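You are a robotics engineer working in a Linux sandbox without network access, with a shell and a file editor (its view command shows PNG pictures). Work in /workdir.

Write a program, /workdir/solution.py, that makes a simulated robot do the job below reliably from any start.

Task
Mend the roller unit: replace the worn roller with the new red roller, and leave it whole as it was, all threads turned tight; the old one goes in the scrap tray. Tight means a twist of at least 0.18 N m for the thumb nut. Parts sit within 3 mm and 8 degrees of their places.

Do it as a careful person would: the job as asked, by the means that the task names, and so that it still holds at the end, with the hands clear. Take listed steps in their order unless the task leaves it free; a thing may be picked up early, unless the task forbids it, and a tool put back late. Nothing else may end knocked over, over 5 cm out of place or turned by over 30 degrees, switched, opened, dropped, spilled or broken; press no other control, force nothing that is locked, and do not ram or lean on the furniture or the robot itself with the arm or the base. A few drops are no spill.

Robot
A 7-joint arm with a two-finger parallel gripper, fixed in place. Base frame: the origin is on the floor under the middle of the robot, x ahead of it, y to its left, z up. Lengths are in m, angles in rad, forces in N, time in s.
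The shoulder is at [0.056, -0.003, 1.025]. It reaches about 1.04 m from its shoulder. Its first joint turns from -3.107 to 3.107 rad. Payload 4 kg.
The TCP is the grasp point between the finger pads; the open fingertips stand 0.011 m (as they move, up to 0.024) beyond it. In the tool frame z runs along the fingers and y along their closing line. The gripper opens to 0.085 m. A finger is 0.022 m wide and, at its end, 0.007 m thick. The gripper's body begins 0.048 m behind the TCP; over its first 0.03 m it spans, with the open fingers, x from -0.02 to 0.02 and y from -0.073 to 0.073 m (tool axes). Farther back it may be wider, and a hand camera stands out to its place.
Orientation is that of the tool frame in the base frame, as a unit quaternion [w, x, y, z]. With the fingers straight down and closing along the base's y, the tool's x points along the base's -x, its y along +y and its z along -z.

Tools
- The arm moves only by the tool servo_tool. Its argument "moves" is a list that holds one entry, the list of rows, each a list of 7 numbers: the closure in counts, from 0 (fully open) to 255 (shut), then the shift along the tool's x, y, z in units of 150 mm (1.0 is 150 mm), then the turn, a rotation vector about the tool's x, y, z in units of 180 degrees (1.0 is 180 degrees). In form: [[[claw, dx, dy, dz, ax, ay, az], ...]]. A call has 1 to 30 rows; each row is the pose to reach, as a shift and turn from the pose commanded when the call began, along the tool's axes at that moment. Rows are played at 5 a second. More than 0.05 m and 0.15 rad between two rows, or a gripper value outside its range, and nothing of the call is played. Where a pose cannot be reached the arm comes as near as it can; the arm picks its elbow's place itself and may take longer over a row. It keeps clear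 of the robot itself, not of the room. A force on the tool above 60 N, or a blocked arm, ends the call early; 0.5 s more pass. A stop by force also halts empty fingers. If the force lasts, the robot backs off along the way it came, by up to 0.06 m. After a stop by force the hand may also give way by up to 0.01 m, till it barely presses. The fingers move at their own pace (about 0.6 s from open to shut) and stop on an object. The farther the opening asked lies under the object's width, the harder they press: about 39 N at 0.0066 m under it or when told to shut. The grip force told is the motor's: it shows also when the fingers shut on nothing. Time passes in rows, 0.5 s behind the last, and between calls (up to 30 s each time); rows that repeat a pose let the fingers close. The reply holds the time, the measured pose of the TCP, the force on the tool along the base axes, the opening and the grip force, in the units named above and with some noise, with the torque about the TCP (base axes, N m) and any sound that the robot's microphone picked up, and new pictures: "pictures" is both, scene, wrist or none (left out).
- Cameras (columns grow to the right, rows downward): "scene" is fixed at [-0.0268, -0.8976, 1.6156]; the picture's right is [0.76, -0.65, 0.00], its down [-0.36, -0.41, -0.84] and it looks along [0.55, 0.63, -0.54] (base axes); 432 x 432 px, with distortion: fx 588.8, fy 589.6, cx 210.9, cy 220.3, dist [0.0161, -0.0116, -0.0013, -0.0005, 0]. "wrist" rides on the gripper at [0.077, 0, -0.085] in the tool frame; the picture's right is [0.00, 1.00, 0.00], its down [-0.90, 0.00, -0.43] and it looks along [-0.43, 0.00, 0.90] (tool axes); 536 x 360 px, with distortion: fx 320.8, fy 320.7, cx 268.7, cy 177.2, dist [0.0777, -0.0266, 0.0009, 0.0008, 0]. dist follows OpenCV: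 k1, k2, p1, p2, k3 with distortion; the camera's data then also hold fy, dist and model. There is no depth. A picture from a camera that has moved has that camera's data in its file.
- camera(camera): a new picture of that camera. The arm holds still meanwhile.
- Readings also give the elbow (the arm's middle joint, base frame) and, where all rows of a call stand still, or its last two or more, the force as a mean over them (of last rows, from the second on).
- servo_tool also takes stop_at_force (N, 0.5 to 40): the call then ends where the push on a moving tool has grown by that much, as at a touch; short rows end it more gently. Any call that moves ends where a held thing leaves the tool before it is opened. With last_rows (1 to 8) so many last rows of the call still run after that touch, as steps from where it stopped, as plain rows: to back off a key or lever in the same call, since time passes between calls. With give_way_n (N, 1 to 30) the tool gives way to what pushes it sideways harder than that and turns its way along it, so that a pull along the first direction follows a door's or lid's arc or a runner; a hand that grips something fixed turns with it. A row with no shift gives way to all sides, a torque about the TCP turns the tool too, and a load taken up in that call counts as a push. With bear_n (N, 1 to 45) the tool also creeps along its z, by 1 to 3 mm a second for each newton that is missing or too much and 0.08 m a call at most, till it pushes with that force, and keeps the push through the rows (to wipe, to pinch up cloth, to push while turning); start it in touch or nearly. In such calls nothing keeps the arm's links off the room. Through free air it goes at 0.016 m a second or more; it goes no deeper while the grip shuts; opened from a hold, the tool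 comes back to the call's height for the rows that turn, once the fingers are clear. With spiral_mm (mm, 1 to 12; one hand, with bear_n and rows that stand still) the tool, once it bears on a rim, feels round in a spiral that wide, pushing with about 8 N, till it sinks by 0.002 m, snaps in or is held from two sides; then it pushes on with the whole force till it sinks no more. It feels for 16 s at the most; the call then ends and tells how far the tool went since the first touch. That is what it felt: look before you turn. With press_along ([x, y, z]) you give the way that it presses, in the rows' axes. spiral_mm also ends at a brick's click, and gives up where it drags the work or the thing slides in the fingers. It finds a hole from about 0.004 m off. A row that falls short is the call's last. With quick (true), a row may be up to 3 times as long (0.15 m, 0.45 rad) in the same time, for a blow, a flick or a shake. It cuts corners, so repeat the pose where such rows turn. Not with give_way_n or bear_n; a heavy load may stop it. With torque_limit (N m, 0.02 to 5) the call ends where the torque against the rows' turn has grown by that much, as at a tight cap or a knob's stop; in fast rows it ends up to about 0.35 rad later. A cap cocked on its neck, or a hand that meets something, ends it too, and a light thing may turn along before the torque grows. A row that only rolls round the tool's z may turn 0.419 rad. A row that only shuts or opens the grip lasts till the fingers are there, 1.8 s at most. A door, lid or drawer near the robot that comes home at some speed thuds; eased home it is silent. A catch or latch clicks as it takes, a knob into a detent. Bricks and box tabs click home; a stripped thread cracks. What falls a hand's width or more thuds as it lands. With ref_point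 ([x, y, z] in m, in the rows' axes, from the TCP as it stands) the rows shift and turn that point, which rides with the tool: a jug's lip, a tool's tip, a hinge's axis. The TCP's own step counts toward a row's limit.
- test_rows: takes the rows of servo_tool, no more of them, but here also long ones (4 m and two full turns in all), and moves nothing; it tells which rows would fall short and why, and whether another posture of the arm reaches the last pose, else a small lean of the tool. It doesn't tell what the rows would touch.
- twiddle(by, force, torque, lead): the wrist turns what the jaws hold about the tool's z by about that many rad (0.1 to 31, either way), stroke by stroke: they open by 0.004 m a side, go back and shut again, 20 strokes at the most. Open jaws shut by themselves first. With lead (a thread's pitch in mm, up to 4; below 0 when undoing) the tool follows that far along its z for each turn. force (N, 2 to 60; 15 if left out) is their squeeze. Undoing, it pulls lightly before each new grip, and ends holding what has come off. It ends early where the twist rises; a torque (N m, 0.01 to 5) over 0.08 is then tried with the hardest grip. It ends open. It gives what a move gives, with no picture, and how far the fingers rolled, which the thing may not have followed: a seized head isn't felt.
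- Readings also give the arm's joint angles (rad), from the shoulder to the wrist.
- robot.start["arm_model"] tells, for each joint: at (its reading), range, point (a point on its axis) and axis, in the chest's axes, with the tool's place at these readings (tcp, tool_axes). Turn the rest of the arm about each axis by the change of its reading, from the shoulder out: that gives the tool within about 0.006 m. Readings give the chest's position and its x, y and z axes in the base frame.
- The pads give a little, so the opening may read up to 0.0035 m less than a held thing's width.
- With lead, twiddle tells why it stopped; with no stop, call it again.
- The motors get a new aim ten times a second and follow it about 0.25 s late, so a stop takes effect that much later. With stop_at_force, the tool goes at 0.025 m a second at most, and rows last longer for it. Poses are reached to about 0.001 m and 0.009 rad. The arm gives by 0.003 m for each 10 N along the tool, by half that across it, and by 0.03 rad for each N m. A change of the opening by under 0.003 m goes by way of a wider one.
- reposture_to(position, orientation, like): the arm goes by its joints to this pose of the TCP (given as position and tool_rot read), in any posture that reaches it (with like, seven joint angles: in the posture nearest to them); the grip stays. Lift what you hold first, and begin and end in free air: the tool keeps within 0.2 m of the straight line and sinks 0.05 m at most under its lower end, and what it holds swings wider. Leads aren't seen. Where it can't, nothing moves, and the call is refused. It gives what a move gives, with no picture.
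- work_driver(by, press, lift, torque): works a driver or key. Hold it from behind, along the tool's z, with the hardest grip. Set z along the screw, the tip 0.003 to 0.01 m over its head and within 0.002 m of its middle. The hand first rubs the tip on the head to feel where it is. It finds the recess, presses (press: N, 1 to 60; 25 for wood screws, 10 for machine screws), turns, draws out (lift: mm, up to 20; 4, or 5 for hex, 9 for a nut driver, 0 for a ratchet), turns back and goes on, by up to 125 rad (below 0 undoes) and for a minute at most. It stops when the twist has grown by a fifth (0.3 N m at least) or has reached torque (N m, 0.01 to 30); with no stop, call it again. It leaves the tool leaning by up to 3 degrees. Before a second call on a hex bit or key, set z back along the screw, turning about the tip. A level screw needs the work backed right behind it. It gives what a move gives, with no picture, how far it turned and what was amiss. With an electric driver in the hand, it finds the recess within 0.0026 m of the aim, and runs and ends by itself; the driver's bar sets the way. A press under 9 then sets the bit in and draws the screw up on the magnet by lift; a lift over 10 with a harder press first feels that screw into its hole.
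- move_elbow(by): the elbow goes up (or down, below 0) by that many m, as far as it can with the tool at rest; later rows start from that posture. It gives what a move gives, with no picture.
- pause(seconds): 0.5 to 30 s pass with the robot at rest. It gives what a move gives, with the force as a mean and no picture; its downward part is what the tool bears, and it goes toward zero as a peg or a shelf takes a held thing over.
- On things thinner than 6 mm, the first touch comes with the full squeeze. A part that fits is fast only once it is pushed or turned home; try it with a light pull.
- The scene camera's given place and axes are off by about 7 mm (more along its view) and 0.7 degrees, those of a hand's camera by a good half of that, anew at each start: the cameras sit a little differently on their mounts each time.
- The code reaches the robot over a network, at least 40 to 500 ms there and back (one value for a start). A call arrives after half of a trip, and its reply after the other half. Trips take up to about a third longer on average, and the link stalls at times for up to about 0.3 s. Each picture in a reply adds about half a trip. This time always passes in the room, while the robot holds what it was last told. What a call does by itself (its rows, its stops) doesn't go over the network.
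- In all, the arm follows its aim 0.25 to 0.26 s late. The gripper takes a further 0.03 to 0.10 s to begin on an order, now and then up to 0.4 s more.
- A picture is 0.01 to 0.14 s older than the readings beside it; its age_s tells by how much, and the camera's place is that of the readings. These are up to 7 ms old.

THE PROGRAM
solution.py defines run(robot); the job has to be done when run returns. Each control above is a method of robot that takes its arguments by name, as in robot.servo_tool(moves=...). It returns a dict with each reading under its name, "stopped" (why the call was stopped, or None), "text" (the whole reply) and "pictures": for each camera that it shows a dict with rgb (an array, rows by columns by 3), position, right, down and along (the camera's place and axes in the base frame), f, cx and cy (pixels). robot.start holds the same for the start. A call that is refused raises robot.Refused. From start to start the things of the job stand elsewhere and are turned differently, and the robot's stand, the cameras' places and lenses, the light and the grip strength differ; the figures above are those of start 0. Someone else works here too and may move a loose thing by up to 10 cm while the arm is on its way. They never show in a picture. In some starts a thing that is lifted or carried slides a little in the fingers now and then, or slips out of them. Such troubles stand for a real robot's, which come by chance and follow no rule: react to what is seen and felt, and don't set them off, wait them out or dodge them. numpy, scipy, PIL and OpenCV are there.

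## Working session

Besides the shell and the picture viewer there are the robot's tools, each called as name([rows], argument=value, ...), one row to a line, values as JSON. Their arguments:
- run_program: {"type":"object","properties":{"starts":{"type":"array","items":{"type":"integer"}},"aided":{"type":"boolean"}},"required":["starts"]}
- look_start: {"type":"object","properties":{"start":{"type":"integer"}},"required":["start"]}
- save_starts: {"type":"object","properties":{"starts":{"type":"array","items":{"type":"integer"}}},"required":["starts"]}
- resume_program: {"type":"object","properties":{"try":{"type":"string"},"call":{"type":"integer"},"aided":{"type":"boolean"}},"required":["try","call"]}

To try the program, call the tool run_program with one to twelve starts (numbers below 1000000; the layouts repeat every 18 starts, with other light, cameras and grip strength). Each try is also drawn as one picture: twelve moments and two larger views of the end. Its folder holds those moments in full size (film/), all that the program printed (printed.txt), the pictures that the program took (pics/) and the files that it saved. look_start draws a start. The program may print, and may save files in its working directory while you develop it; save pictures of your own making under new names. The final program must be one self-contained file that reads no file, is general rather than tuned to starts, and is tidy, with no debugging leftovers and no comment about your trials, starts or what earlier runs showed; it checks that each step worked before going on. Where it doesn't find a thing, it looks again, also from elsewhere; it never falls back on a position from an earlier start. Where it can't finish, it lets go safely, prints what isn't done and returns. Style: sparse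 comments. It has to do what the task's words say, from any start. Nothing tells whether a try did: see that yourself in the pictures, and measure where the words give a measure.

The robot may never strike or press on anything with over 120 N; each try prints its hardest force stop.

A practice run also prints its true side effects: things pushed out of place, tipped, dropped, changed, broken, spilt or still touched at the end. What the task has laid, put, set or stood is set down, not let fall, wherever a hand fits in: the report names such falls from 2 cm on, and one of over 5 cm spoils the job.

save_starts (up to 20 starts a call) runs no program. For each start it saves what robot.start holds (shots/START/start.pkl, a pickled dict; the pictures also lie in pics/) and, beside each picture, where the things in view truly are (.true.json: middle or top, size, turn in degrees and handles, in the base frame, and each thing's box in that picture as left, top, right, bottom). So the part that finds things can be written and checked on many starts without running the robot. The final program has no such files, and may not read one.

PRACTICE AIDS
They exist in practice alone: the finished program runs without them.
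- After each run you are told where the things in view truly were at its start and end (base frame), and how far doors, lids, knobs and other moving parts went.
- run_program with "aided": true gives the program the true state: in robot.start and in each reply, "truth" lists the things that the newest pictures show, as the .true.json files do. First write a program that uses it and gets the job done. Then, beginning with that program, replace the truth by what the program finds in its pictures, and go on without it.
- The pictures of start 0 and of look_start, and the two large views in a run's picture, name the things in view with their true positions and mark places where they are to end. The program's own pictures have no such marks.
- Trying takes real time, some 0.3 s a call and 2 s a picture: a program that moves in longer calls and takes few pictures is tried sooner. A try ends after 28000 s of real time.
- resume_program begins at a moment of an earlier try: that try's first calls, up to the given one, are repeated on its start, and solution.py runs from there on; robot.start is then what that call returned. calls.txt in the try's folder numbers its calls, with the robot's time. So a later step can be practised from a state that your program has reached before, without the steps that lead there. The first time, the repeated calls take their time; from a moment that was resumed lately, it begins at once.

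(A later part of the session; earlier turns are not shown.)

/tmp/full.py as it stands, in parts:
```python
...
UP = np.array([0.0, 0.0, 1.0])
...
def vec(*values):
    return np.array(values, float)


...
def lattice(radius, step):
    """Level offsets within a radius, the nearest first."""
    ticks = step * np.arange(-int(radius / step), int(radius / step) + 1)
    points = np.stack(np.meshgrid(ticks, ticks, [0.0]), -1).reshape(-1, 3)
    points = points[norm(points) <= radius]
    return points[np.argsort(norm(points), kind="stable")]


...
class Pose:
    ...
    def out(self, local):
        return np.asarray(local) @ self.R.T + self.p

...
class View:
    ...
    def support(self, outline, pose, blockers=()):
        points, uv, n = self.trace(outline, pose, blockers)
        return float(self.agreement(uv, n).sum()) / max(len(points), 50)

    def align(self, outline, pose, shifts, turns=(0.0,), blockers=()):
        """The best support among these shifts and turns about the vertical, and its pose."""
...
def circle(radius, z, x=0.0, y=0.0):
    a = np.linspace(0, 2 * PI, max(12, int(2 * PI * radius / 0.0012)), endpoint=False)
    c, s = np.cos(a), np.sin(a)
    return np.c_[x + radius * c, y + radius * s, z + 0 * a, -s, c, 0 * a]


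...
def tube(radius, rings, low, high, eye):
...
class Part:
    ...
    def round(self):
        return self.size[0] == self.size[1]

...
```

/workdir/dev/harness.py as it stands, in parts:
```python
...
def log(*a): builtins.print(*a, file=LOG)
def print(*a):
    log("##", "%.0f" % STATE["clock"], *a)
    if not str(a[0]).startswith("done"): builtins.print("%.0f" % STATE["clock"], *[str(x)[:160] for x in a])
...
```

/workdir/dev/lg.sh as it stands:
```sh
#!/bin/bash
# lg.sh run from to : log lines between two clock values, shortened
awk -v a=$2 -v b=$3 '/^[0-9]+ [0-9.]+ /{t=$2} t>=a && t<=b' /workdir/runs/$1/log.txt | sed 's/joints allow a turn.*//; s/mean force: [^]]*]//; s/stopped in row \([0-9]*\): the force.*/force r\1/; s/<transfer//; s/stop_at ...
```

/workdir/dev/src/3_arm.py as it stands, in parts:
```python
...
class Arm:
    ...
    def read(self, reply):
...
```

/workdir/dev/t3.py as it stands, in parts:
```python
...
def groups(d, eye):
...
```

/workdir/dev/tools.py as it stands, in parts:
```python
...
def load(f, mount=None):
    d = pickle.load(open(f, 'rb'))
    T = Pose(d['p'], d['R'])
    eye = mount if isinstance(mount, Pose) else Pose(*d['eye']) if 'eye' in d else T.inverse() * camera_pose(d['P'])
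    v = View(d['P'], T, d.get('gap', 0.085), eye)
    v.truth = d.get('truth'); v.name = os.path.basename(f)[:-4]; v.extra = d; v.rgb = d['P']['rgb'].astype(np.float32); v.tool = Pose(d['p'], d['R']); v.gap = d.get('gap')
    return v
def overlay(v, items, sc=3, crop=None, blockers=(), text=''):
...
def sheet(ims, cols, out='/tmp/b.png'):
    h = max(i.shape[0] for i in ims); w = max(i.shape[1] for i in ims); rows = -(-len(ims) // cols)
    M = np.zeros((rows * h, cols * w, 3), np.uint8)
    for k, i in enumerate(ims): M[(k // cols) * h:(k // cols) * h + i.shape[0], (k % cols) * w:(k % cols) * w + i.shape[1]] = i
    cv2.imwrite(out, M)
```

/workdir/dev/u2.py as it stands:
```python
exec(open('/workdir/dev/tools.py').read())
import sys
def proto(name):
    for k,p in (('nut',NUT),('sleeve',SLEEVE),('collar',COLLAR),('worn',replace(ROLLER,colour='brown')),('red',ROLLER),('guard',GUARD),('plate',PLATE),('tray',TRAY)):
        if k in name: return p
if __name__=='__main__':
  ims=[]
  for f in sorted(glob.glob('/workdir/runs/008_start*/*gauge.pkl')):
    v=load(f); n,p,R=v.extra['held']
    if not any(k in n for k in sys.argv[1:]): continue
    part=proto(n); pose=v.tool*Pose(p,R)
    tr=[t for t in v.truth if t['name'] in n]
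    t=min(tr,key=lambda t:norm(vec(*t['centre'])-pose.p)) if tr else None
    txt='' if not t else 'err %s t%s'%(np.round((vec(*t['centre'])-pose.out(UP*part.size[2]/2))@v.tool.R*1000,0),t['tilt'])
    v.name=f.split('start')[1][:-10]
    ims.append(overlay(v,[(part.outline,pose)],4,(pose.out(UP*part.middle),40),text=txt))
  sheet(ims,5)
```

```bash
cd /workdir; awk '/^[0-9]+ [0-9.]+ /{t=$2} t>=795 && t<=912' runs/008_start5/log.txt | grep -v PIC | sed 's/joints allow a turn about the tool.s z of//; s/mean force: [^]]*]//; s/stopped in row \([0-9]*\): the force.*got/force r\1/; s/<transfer//; s/stop_at_force/saf/; s/ M \[[^,]*,[^,]*,/ Mz[/' | cut -c1-230; dev/lg.sh 008_start5 1038 1080 330 | grep -v PIC
```

```text
384 795.7 feel<lift<pick 6 {'saf': 8} [0.376, -0.3416, 0.7884] yaw 1.571 tilt 0.003 j7 -0.76 F [-0.5, -0.4, 0.2] Mz[ 0.01] gap 0.028 43.7  : [3.316, -4.712]
385 801.3 travel<insert 24  [0.4923, -0.3051, 0.8589] yaw -2.401 tilt 0.008 j7 0.95 F [-0.1, 0.4, 0.2] Mz[ -0.05] gap 0.028 44.1  : [5.236, -2.443]
386 804.9 travel<insert 14  [0.5583, -0.2875, 0.8942] yaw -1.062 tilt 0.006 j7 2.13 F [-0.3, 0.2, 0.6] Mz[ -0.02] gap 0.028 43.3  : [6.283, -1.047]
387 805.7 look<gauge<insert 1 {'pictures': 'wrist'} [0.5582, -0.2877, 0.8945] yaw -1.063 tilt 0.008 j7 2.13 F [0.4, -0.8, -0.2] Mz[ -0.02] gap 0.028 43.7   : [6.283, -1.047]
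     ev gauge right thumb nut 0.85 [ 0.5591 -0.289   0.8662] h -1.063 up 1.00
388 806.6 settle<insert 1  [0.5588, -0.2868, 0.891] yaw -1.047 tilt 0.006 j7 2.14 F [-0.4, -0.1, -0.2] Mz[ -0.02] gap 0.028 44.1  : [6.283, -1.047]
389 807.4 settle<insert 1  [0.56, -0.2864, 0.8911] yaw -1.056 tilt 0.002 j7 2.13 F [-0.5, 0.3, -0.3] Mz[ -0.03] gap 0.028 44.2  : [6.283, -1.047]
390 808.2 settle<insert 1  [0.5592, -0.2875, 0.8924] yaw -1.056 tilt 0.002 j7 2.14 F [0.0, -0.4, 0.0] Mz[ 0.02] gap 0.028 43.8  : [6.283, -1.047]
391 809.0 settle<insert 1  [0.5584, -0.2852, 0.8904] yaw -1.059 tilt 0.006 j7 2.13 F [-0.1, 0.0, -0.5] Mz[ -0.02] gap 0.028 43.9  : [6.283, -1.047]
392 812.1 feel<insert 11 {'saf': 5} [0.5594, -0.2867, 0.883] yaw -1.059 tilt 0.008 j7 2.12 F [-1.4, -2.3, 0.3] Mz[ -0.01] gap 0.0277 43.8 STOP force r11
393 820.5 roll<screw_on<insert 13 {'bear_n': 5, 'torque_limit': 0.25} [0.5589, -0.2879, 0.8821] yaw 0.028 tilt 0.007 j7 -2.37 F [-2.8, -3.6, 5.7] Mz[ 0.01] gap 0.0277 43.7  : [1.047, -6.283]
394 823.0 feel<nut_comes_away<screw_on<insert 10 {'saf': 6} [0.5589, -0.2878, 0.8821] yaw 0.026 tilt 0.008 j7 -2.37 F [-0.9, -4.1, 0.5] Mz[ 0.04] gap 0.0277 43.8 STOP force r9
395 829.0 roll<wind_back<screw_on<insert 14  [0.5598, -0.2854, 0.8827] yaw -1.043 tilt 0.002 j7 1.99 F [-1.1, 0.8, -0.1] Mz[ -0.01] gap 0.0384 0.1  : [6.283, -1.047]
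396 829.8 wind_back<screw_on<insert 1  [0.5589, -0.2877, 0.8821] yaw -1.059 tilt 0.000 j7 1.98 F [0.3, 0.2, -0.2] Mz[ 0.0] gap 0.0384 0.1  : [6.283, -1.047]
397 835.1 roll<screw_on<insert 14 {'torque_limit': 0.12} [0.5591, -0.2877, 0.8816] yaw 0.022 tilt 0.002 j7 -2.02 F [-2.3, -1.7, 0.1] Mz[ 0.01] gap 0.0269 12.1  : [1.047, -6.109]
398 840.4 roll<wind_back<screw_on<insert 14  [0.5593, -0.2877, 0.8824] yaw -1.045 tilt 0.004 j7 2.04 F [1.0, 0.1, 0.7] Mz[ -0.01] gap 0.0391 0.1  : [6.283, -1.047]
399 841.2 wind_back<screw_on<insert 1  [0.5602, -0.2882, 0.8814] yaw -1.057 tilt 0.006 j7 2.04 F [-0.7, -0.4, 1.1] Mz[ -0.02] gap 0.0391 0.1  : [6.283, -1.047]
400 846.4 roll<screw_on<insert 14 {'torque_limit': 0.12} [0.5596, -0.2877, 0.8804] yaw 0.022 tilt 0.009 j7 -1.99 F [-2.9, -0.5, 0.3] Mz[ 0.03] gap 0.0269 14.0  : [1.047, -6.109]
401 851.9 roll<wind_back<screw_on<insert 14  [0.5602, -0.2879, 0.8801] yaw -1.050 tilt 0.006 j7 2.04 F [-1.0, 0.4, 0.0] Mz[ -0.02] gap 0.0395 0.0  : [6.283, -1.047]
402 852.7 wind_back<screw_on<insert 1  [0.5603, -0.2881, 0.8812] yaw -1.062 tilt 0.003 j7 2.03 F [-1.1, 0.5, 0.0] Mz[ -0.02] gap 0.0395 0.0  : [6.283, -1.047]
403 858.0 roll<screw_on<insert 14 {'torque_limit': 0.12} [0.5593, -0.2876, 0.88] yaw 0.026 tilt 0.003 j7 -2.00 F [-2.4, 0.3, -0.1] Mz[ 0.01] gap 0.0274 16.3  : [1.222, -6.109]
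404 863.2 roll<wind_back<screw_on<insert 14  [0.561, -0.2883, 0.8808] yaw -1.049 tilt 0.004 j7 2.03 F [-0.2, 0.5, -0.6] Mz[ 0.02] gap 0.0389 0.1  : [6.283, -1.047]
405 864.0 wind_back<screw_on<insert 1  [0.5596, -0.2874, 0.8798] yaw -1.062 tilt 0.008 j7 2.02 F [-0.2, 0.3, 0.2] Mz[ -0.01] gap 0.0389 0.0  : [6.283, -1.047]
406 869.8 roll<screw_on<insert 14 {'torque_limit': 0.12} [0.5596, -0.2879, 0.879] yaw 0.026 tilt 0.003 j7 -2.04 F [-0.7, -0.7, 0.3] Mz[ -0.03] gap 0.0282 21.0  : [1.047, -6.109]
407 875.2 roll<wind_back<screw_on<insert 14  [0.5591, -0.2883, 0.8801] yaw -1.049 tilt 0.004 j7 1.99 F [0.8, 0.4, -0.6] Mz[ 0.01] gap 0.0389 0.0  : [6.283, -1.047]
408 876.0 wind_back<screw_on<insert 1  [0.5596, -0.286, 0.8782] yaw -1.059 tilt 0.006 j7 1.98 F [-0.3, 0.2, -0.4] Mz[ 0.02] gap 0.0389 0.1  : [6.283, -1.047]
409 881.2 roll<screw_on<insert 14 {'torque_limit': 0.12} [0.5588, -0.2879, 0.8777] yaw 0.026 tilt 0.002 j7 -1.97 F [-3.8, -3.0, -0.1] Mz[ -0.05] gap 0.0274 16.2  : [1.222, -6.109]
410 887.0 roll<wind_back<screw_on<insert 14  [0.5603, -0.2888, 0.8782] yaw -1.052 tilt 0.000 j7 2.03 F [0.0, 0.5, 0.4] Mz[ -0.03] gap 0.0391 0.0  : [6.283, -1.047]
411 887.7 wind_back<screw_on<insert 1  [0.5593, -0.286, 0.8791] yaw -1.056 tilt 0.002 j7 2.02 F [0.1, 0.9, -0.1] Mz[ 0.03] gap 0.0391 0.2  : [6.283, -1.047]
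412 893.0 roll<screw_on<insert 14 {'torque_limit': 0.12} [0.5585, -0.2879, 0.8773] yaw 0.020 tilt 0.000 j7 -2.01 F [-6.2, -0.5, -0.3] Mz[ 0.01] gap 0.0269 11.6  : [1.047, -6.109]
413 898.9 roll<wind_back<screw_on<insert 14  [0.5595, -0.2877, 0.8767] yaw -1.045 tilt 0.007 j7 2.00 F [0.1, -0.6, -0.2] Mz[ 0.04] gap 0.0393 0.0  : [6.283, -1.047]
414 899.7 wind_back<screw_on<insert 1  [0.5597, -0.2872, 0.8773] yaw -1.056 tilt 0.006 j7 1.98 F [0.9, -0.5, -0.1] Mz[ 0.04] gap 0.0393 0.1  : [6.283, -1.047]
415 902.2 roll<screw_on<insert 14 {'torque_limit': 0.12} [0.5623, -0.2869, 0.8771] yaw -2.796 tilt 0.010 j7 0.85 F [-0.2, 0.5, 0.8] Mz[ -0.12] gap 0.0267 12.6 STOP stopped in row 7: the torque grew by the amount asked; the command
416 903.4 fingers<screw_on<insert 2  [0.5624, -0.2869, 0.8772] yaw -2.796 tilt 0.010 j7 0.85 F [0.4, -0.8, 0.1] Mz[ -0.01] gap 0.0412 0.1   : [4.538, -2.793]
417 904.4 fingers<see_on_studs<locate 2  [0.5623, -0.2869, 0.8771] yaw -2.796 tilt 0.010 j7 0.85 F [0.1, -0.1, -0.1] Mz[ -0.01] gap 0.0412 0.1   : [4.538, -2.793]
418 909.1 travel<see_on_studs<locate 20  [0.56, -0.2873, 0.9128] yaw 1.572 tilt 0.003 j7 -0.84 F [-0.4, 0.3, -0.3] Mz[ -0.02] gap 0.0412 0.2  : [2.618, -4.538]
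419 909.9 look<see_on_studs<locate 1 {'pictures': 'wrist'} [0.5601, -0.2874, 0.9128] yaw 1.574 tilt 0.002 j7 -0.83 F [0.9, -0.2, -0.3] Mz[ -0.04] gap 0.0412 0.0   : [2.618, -4.538]
     ev see_on_studs right thumb nut 0.89 [ 0.5599 -0.2874  0.8484] h 1.571 up 1.00
## 910 done: fit the right thumb nut
420 911.0 fingers<see_loose<locate 2  [0.5601, -0.2874, 0.9128] yaw 1.574 tilt 0.002 j7 -0.83 F [-0.4, 0.1, 0.1] Mz[ 0.0] gap 0.0412 0.1   : [2.618, -4.538]
466 1038.7 fingers<tighten 2  [0.5594, -0.1129, 0.9122] yaw 1.569 tilt 0.004 F [-0.7, -0.2, 0.0] Mz[ 0.01] gap 0.0413 0.0   
467 1042.3 travel<tighten 15  [0.56, -0.1117, 0.8963] yaw 2.931 tilt 0.003 F [-1.2, 0.1, -0.1] Mz[ -0.02] gap 0.0413 0.0  
468 1044.0 feel<tighten 5 {'saf': 6} [0.5608, -0.1118, 0.8752] yaw 2.931 tilt 0.006 F [-0.3, 1.0, 0.1] Mz[ -0.01] gap 0.0413 0.1  
469 1045.4 roll<wind_back<tighten 2  [0.5601, -0.111, 0.8757] yaw 2.931 tilt 0.006 F [0.3, -0.1, -0.1] Mz[ -0.02] gap 0.0391 0.2  
470 1046.2 wind_back<tighten 1  [0.5588, -0.1126, 0.8764] yaw 2.929 tilt 0.003 F [1.1, 0.1, -0.4] Mz[ 0.01] gap 0.0391 0.1  
471 1047.0 settle<tighten 1  [0.5613, -0.1114, 0.8767] yaw 2.929 tilt 0.003 F [0.4, -0.2, 0.0] Mz[ 0.0] gap 0.0391 0.0  
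472 1047.8 settle<tighten 1  [0.5587, -0.1115, 0.876] yaw 2.939 tilt 0.004 F [0.5, 0.2, 0.1] Mz[ -0.03] gap 0.0391 0.0  
473 1048.6 settle<tighten 1  [0.5604, -0.1119, 0.8775] yaw 2.931 tilt 0.010 F [-1.2, -0.5, -0.2] Mz[ -0.01] gap 0.0391 0.0  
474 1049.4 settle<tighten 1  [0.5601, -0.1121, 0.8764] yaw 2.931 tilt 0.003 F [0.1, -0.5, 0.0] Mz[ 0.0] gap 0.0391 0.0  
475 1061.9 twiddle<tighten twiddle {'by': 6, 'force': 15, 'torque': 0.3, 'lead': 1.0} [0.561, -0.1125, 0.8771] yaw 2.488 tilt 0.003 F [-0.3, -0.1, -0.2] Mz[ -0.01] gap 0.0408 0.1 STOP the twist at the wrist rose to the torque asked for  fingers rolled: 0.192 strokes: 2
476 1063.5 roll<wind_back<tighten 3  [0.5621, -0.1125, 0.878] yaw 2.931 tilt 0.004 F [-0.4, 0.2, 0.0] Mz[ -0.02] gap 0.0384 0.2  
477 1064.2 wind_back<tighten 1  [0.5581, -0.1129, 0.8761] yaw 2.933 tilt 0.008 F [0.1, 0.8, -0.2] Mz[ -0.05] gap 0.0384 0.0  
478 1065.0 settle<tighten 1  [0.5601, -0.1114, 0.8761] yaw 2.931 tilt 0.008 F [-0.2, 0.7, -0.7] Mz[ 0.01] gap 0.0384 0.1  
479 1065.8 settle<tighten 1  [0.5603, -0.1115, 0.8773] yaw 2.929 tilt 0.006 F [-0.7, 0.4, -0.3] Mz[ -0.01] gap 0.0384 0.0  
480 1066.6 settle<tighten 1  [0.5607, -0.1115, 0.8763] yaw 2.939 tilt 0.006 F [0.3, -1.4, -0.3] Mz[ 0.02] gap 0.0384 0.0  
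481 1067.4 settle<tighten 1  [0.5595, -0.1123, 0.8761] yaw 2.931 tilt 0.004 F [0.4, 0.1, -0.1] Mz[ 0.0] gap 0.0384 0.0  
482 1079.5 twiddle<tighten twiddle {'by': 6, 'force': 15, 'torque': 0.3, 'lead': 1.0} [0.5593, -0.1115, 0.8762] yaw 2.646 tilt 0.003 F [0.4, 0.5, 0.3] Mz[ 0.01] gap 0.0412 0.0 STOP the twist at the wrist rose to the torque asked for  fingers rolled: 0.017 strokes: 2
## 1080 done: tighten the left thumb nut
```

```bash
cd /workdir; grep -h "feel<insert\|spiral\|ev see_on" runs/008_start{3,5,11}/log.txt | sed 's/yaw.*F \[/F [/; s/ M \[.*STOP/ STOP/; s/: the force.*//; s/<transfer//; s/stop_at_force/saf/; s/ h .*//' | cut -c1-130
```

```text
     ev see_on_studs left thumb nut 0.93 [0.66   0.0384 0.8489]
     ev see_on_studs right thumb nut 0.91 [ 0.6599 -0.1376  0.849 ]
     ev see_on_studs finger guard 0.84 [ 0.6599 -0.05    0.8447]
     ev see_on_studs left spacer sleeve 0.45 [0.6599 0.0381 0.831 ]
     ev see_on_studs right spacer sleeve 0.58 [ 0.6601 -0.1378  0.8331]
     ev see_on_studs top plate 0.66 [ 0.66   -0.0498  0.8259]
     ev see_on_studs thrust collar 0.79 [ 0.6599 -0.0059  0.8157]
     ev see_on_studs worn roller 0.66 [ 0.6599 -0.0057  0.7655]
260 604.4 feel<insert 24 {'saf': 5} [0.66, -0.0062, 0.8482] F [2.2, 1.8, -2.2] STOP stopped in row 21
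261 625.4 insert 2 {'bear_n': 8, 'spiral_mm': 2.5} [0.6609, -0.0062, 0.8168] F [-13.8, 3.4, 10.9] M [0.0, -0.11, -0.12] gap 0.0314
262 626.8 feel<insert 3 {'saf': 5} [0.66, -0.0065, 0.8164] F [-0.9, 0.7, 1.4] STOP stopped in row 3
     ev see_on_studs red roller 0.78 [ 0.6599 -0.0061  0.7647]
281 657.9 feel<insert 14 {'saf': 5} [0.6605, -0.006, 0.842] F [1.6, 0.2, 0.3] STOP stopped in row 14
     ev see_on_studs thrust collar 0.75 [ 0.6604 -0.0057  0.8168]
303 690.4 feel<insert 21 {'saf': 5} [0.6607, -0.0518, 0.8485] F [-0.4, -0.3, 0.4] STOP stopped in row 21
     ev see_on_studs top plate 0.68 [ 0.6606 -0.0503  0.8259]
325 723.0 feel<insert 19 {'saf': 5} [0.6594, -0.1373, 0.8579] F [0.0, 0.0, 0.5] STOP stopped in row 19
     ev see_on_studs right spacer sleeve 0.57 [ 0.6594 -0.1378  0.8333]
361 776.5 feel<insert 19 {'saf': 5} [0.6592, -0.1393, 0.8568] F [-0.4, 0.1, 1.1] STOP stopped in row 19
     ev see_on_studs right spacer sleeve 0.60 [ 0.6593 -0.1378  0.8335]
398 831.6 feel<insert 18 {'saf': 5} [0.6605, -0.1387, 0.8565] F [-0.6, -0.3, 1.1] STOP stopped in row 18
     ev see_on_studs right spacer sleeve 0.55 [ 0.6605 -0.1378  0.8312]
420 865.1 feel<insert 18 {'saf': 5} [0.6603, 0.0374, 0.8567] F [-0.1, -0.3, 0.2] STOP stopped in row 18
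     ev see_on_studs left spacer sleeve 0.60 [0.6602 0.0382 0.8331]
456 918.7 feel<insert 18 {'saf': 5} [0.6607, 0.0378, 0.8575] F [0.0, 0.4, 0.3] STOP stopped in row 18
     ev see_on_studs left spacer sleeve 0.60 [0.6606 0.0382 0.8317]
476 949.4 feel<insert 12 {'saf': 5} [0.66, -0.0502, 0.8748] F [-0.2, -0.5, 0.8] STOP stopped in row 12
     ev see_on_studs finger guard 0.85 [ 0.6598 -0.0497  0.845 ]
499 986.7 feel<insert 12 {'saf': 5} [0.6601, -0.1378, 0.8829] F [0.7, -0.7, -0.8] STOP stopped in row 12
     ev see_on_studs right thumb nut 0.91 [ 0.66   -0.1377  0.8487]
543 1117.3 feel<insert 12 {'saf': 5} [0.6602, 0.0381, 0.8833] F [0.9, 0.0, 4.5] M [0.01, 0.03, -0.01] gap 0.0281 28.8  joints allo
     ev see_on_studs left thumb nut 0.91 [0.6599 0.0382 0.8487]
     ev see_on_studs left thumb nut 0.92 [ 0.5599 -0.1114  0.8486]
     ev see_on_studs right thumb nut 0.88 [ 0.5598 -0.2873  0.8484]
     ev see_on_studs finger guard 0.86 [ 0.56   -0.2003  0.8454]
     ev see_on_studs left spacer sleeve 0.55 [ 0.5599 -0.1119  0.8334]
     ev see_on_studs right spacer sleeve 0.46 [ 0.56   -0.2879  0.8334]
     ev see_on_studs top plate 0.75 [ 0.56   -0.2     0.8265]
     ev see_on_studs thrust collar 0.76 [ 0.5598 -0.156   0.8165]
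     ev see_on_studs worn roller 0.71 [ 0.5599 -0.1557  0.7652]
259 586.5 feel<insert 24 {'saf': 5} [0.5602, -0.1554, 0.8797] F [0.0, 0.9, -0.7] STOP stopped in row 7
260 611.1 insert 2 {'bear_n': 8, 'spiral_mm': 2.5} [0.5604, -0.1557, 0.8155] F [-6.9, 6.9, 9.2] M [0.07, 0.0, 0.03] gap 0.032 43.8
261 612.4 feel<insert 2 {'saf': 5} [0.5603, -0.1557, 0.8155] F [-0.6, 1.8, 0.4] STOP stopped in row 2
     ev see_on_studs red roller 0.73 [ 0.5599 -0.1558  0.7646]
283 645.5 feel<insert 13 {'saf': 5} [0.5599, -0.1563, 0.8417] F [0.0, 1.8, 1.1] STOP stopped in row 13
     ev see_on_studs thrust collar 0.76 [ 0.5598 -0.1559  0.8149]
305 677.9 feel<insert 21 {'saf': 5} [0.5607, -0.2008, 0.849] F [-0.5, -0.1, 1.5] STOP stopped in row 21
     ev see_on_studs top plate 0.75 [ 0.5606 -0.2004  0.8265]
327 710.7 feel<insert 19 {'saf': 5} [0.5595, -0.2894, 0.8584] F [1.4, 2.3, 1.0] STOP stopped in row 19
     ev see_on_studs right spacer sleeve 0.44 [ 0.5599 -0.2879  0.8325]
349 743.4 feel<insert 18 {'saf': 5} [0.5601, -0.1134, 0.8575] F [-0.2, -0.1, 0.5] STOP stopped in row 18
     ev see_on_studs left spacer sleeve 0.50 [ 0.56   -0.1119  0.8318]
369 775.2 feel<insert 12 {'saf': 5} [0.5592, -0.2003, 0.8756] F [0.2, 1.5, 0.3] STOP stopped in row 12
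     ev see_on_studs finger guard 0.86 [ 0.559  -0.2004  0.8449]
392 812.1 feel<insert 11 {'saf': 5} [0.5594, -0.2867, 0.883] F [-1.4, -2.3, 0.3] STOP stopped in row 11
     ev see_on_studs right thumb nut 0.89 [ 0.5599 -0.2874  0.8484]
438 942.9 feel<insert 12 {'saf': 5} [0.5602, -0.1118, 0.8822] F [-0.4, -0.4, 0.3] STOP stopped in row 12
     ev see_on_studs left thumb nut 0.92 [ 0.5599 -0.1114  0.8484]
     ev see_on_studs left thumb nut 0.93 [ 0.5599 -0.0614  0.8483]
     ev see_on_studs right thumb nut 0.89 [ 0.5599 -0.2373  0.8484]
     ev see_on_studs finger guard 0.85 [ 0.56   -0.1502  0.8452]
     ev see_on_studs left spacer sleeve 0.49 [ 0.5598 -0.0617  0.8331]
     ev see_on_studs right spacer sleeve 0.45 [ 0.56   -0.2377  0.8333]
     ev see_on_studs top plate 0.74 [ 0.5598 -0.1499  0.8262]
     ev see_on_studs thrust collar 0.76 [ 0.5598 -0.1058  0.8157]
     ev see_on_studs worn roller 0.70 [ 0.56   -0.1055  0.7654]
266 706.7 feel<insert 24 {'saf': 5} [0.5598, -0.1064, 0.8427] F [0.3, 1.3, 0.5] M [0.06, 0.0, -0.04] gap 0.0316 31.7  joints allow
267 710.8 feel<insert 15 {'saf': 5} [0.5603, -0.1063, 0.8172] F [0.1, 0.5, 1.8] STOP stopped in row 15
     ev see_on_studs red roller 0.73 [ 0.5602 -0.1058  0.7645]
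287 751.0 feel<insert 14 {'saf': 5} [0.5602, -0.1061, 0.8418] F [-1.3, -0.6, -0.5] STOP stopped in row 14
     ev see_on_studs thrust collar 0.73 [ 0.5603 -0.1057  0.8165]
308 791.9 feel<insert 21 {'saf': 5} [0.5599, -0.1508, 0.8492] F [-0.1, 0.1, -0.2] STOP stopped in row 21
     ev see_on_studs top plate 0.72 [ 0.5599 -0.1505  0.8262]
329 833.6 feel<insert 18 {'saf': 5} [0.56, -0.2393, 0.8572] F [0.6, 0.7, 0.5] STOP stopped in row 18
     ev see_on_studs right spacer sleeve 0.50 [ 0.5601 -0.2377  0.832 ]
349 874.7 feel<insert 19 {'saf': 5} [0.5601, -0.0628, 0.8567] F [0.0, 0.6, 0.6] STOP stopped in row 19
     ev see_on_studs left spacer sleeve 0.47 [ 0.5598 -0.0617  0.8319]
368 913.3 feel<insert 12 {'saf': 5} [0.5608, -0.1494, 0.876] F [0.0, -0.2, 0.7] STOP stopped in row 12
     ev see_on_studs finger guard 0.87 [ 0.5604 -0.15    0.8456]
407 1006.9 feel<insert 12 {'saf': 5} [0.5603, -0.238, 0.8833] F [2.9, -1.8, 0.2] STOP stopped in row 12
     ev see_on_studs right thumb nut 0.90 [ 0.56   -0.2373  0.8482]
451 1152.5 feel<insert 11 {'saf': 5} [0.5601, -0.0619, 0.8832] F [2.1, 0.9, 1.4] STOP stopped in row 11
     ev see_on_studs left thumb nut 0.92 [ 0.5599 -0.0615  0.8487]
```

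```bash
cd /workdir; cat > dev/u3.py <<'E'
exec(open('/workdir/dev/u2.py').read().split("if __name__")[0])
ims=[]
for r in ('008_start0','008_start3','008_start5','008_start11'):
    L=open(f'/workdir/runs/{r}/log.txt').read().split('\n'); k=0
    for i,l in enumerate(L):
        if l.startswith('     ev see_') and 'sleeve' in l and L[i-1].startswith('   PIC') and k<4:
            k+=1; v=load(f'/workdir/runs/{r}/'+L[i-1].split()[1]+'.pkl'); name=' '.join(l.split()[2:5]); p,R,_,_=v.extra['parts'][name]
            if 'loose' in l: p=vec(*map(float,l.split('[')[1].split(']')[0].split()))
            pose=Pose(p,R); v.name=r[4:]+v.name[:10]
            ims.append(overlay(v,[(sleeve_outline,pose)],8,(pose.out(UP*.007),25),text=l.split()[5]))
sheet(ims,4)
E
python3 dev/u3.py; python3 - <<'E'
import re,numpy as np
rows=[]
for s in (3,5,11):
    for l in open(f'/workdir/runs/008_start{s}/log.txt'):
        m=re.search(r'\[([-\d.]+), ([-\d.]+), ([-\d.]+)\] yaw ([-\d.]+) tilt [\d.]+ j7 ([-\d.]+)',l)
        if m:
            x,y,z,yaw,j=map(float,m.groups()); d=(yaw-np.arctan2(y+.004,x-.058))%(2*np.pi)-np.pi; rows.append((d,j))
a=np.array(rows)
for lo in np.arange(-2.8,2.8,.2):
    m=(a[:,0]>=lo)&(a[:,0]<lo+.2)
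    if m.any(): print('%.1f'%lo,m.sum(),'%.2f %.2f'%(np.median(a[m,1]-a[m,0]),np.abs(a[m,1]-a[m,0]).max()),end=' | ')
E
```

```text
-2.8 98 0.57 0.80 | -2.6 73 0.53 0.80 | -2.2 11 0.01 0.09 | -2.0 5 -0.19 0.20 | -1.8 121 -0.04 0.47 | -1.6 206 -0.11 0.51 | -1.4 362 -0.09 0.47 | -1.2 183 -0.11 0.35 | -1.0 145 -0.16 0.46 | -0.8 21 -0.07 0.23 | -0.6 4 0.20 0.22 | -0.4 12 -0.08 0.29 | -0.2 48 0.02 0.15 | 0.0 67 0.08 0.59 | 0.2 15 -0.06 0.50 | 0.4 1 0.04 0.04 | 0.6 1 -0.10 0.10 | 0.8 10 -0.01 0.15 | 1.0 2 -0.28 0.39 | 1.2 3 -0.49 0.51 | 1.4 3 -0.30 0.30 | 1.6 5 -0.40 0.41 | 1.8 4 -0.39 0.39 | 2.0 3 -0.37 0.39 | 2.4 53 -0.54 0.76 | 2.6 173 -0.58 0.86 | 
```

View /tmp/b.png

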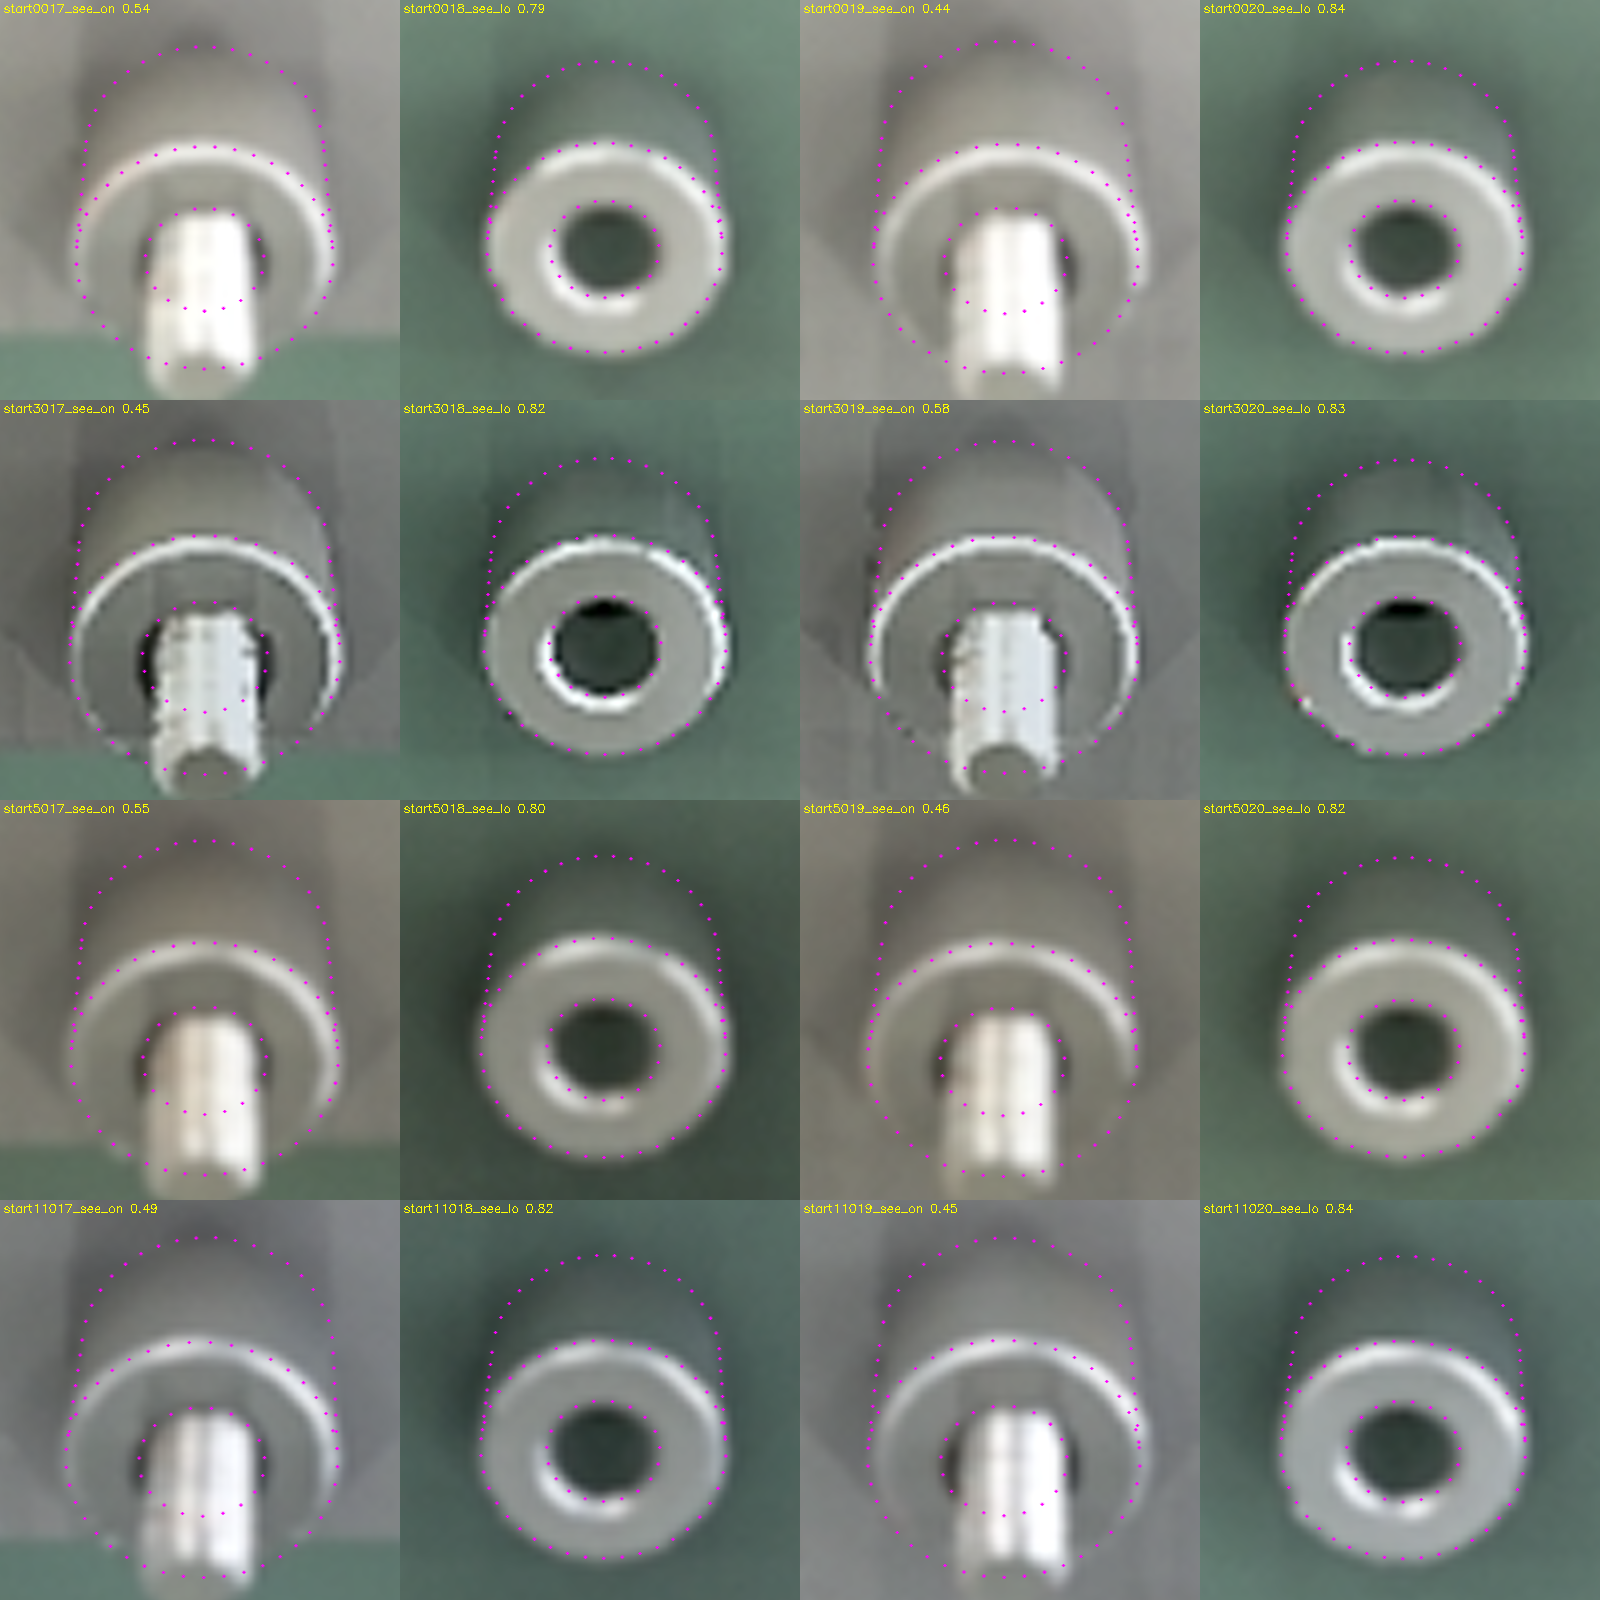

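```bash
cd /workdir; cat > dev/u4.py <<'E'
exec(open('/workdir/dev/u2.py').read().split("if __name__")[0])
def data(key):
    D=[]
    for r in sorted(glob.glob('/workdir/runs/008_start*')):
        L=open(f'{r}/log.txt').read().split('\n'); seen=set()
        for i,l in enumerate(L):
            if l.startswith('     ev ') and key in l and L[i-1].startswith('   PIC') and l.split()[1] in ('see_on_studs','see_loose','gauge'):
                v=load(f'{r}/'+L[i-1].split()[1]+'.pkl'); name=l.split('[')[0].split(None,2)[2].rsplit(None,1)[0]; p,R,_,_=v.extra['parts'][name]; kind=l.split()[1]
                if kind=='see_on_studs':
                    if name in seen: continue
                    seen.add(name)
                else: p=vec(*map(float,l.split('[')[1].split(']')[0].split()))
                D.append((kind,v,Pose(p,R)))
    return D
def mk(R,H,r,b,ri,rh,lo):
    def o(eye):
        e=[tube(r,[],lo,H-b,eye), circle(rh,H-b/2)]
        if ri: c=circle(ri,H); e.append(c[c[:,:2]@eye[:2]>0])
        return np.vstack(e)
    return o
def score(D,o):
    out={}
    for kind,v,pose in D:
        if kind=='see_on_studs': s=v.support(o,pose)
        else: s=v.align(o,pose,lattice(.0008,.0002))[0]
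        out.setdefault(kind,[]).append(s)
    return out
for key,H,x0 in (('sleeve',.014,[.008,.0007,.007,.0037,.0003]),('collar',.009,[.009,.0007,.008,.0046,.0003]),('collar',.009,[.009,.0007,0,.0046,.0003])):
    D=data(key); x=np.array(x0); f=lambda x: np.mean([np.mean(s) for s in score(D,mk(0,H,*x)).values()]); best=f(x)
    print(key,'old',{k:np.round([np.min(s),np.mean(s)],2) for k,s in score(D,proto(key).outline).items()})
    for it in range(5):
        for k in range(5):
            if not x0[k]: continue
            for d in (-.0002,.0002,-.0001,.0001):
                y=x.copy(); y[k]+=d; s=f(y)
                if s>best: best,x=s,y
    print(key,np.round(x,4),{k:np.round([np.min(s),np.mean(s)],2) for k,s in score(D,mk(0,H,*x)).items()})
E
OMP_NUM_THREADS=1 python3 dev/u4.py
```

```text
sleeve old {'see_on_studs': array([0.36, 0.43]), 'see_loose': array([0.82, 0.85]), 'gauge': array([0.35, 0.45])}
sleeve [0.008  0.0007 0.0068 0.0031 0.0017] {'see_on_studs': array([0.5, 0.6]), 'see_loose': array([0.83, 0.87]), 'gauge': array([0.46, 0.57])}
collar old {'see_on_studs': array([0.69, 0.74]), 'see_loose': array([0.95, 0.95]), 'gauge': array([0.51, 0.56])}
collar [0.009  0.0009 0.008  0.0047 0.0015] {'see_on_studs': array([0.75, 0.77]), 'see_loose': array([0.91, 0.92]), 'gauge': array([0.63, 0.65])}
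collar old {'see_on_studs': array([0.69, 0.74]), 'see_loose': array([0.95, 0.95]), 'gauge': array([0.51, 0.56])}
collar [0.009  0.0009 0.     0.0047 0.0016] {'see_on_studs': array([0.73, 0.76]), 'see_loose': array([0.95, 0.96]), 'gauge': array([0.64, 0.66])}
```

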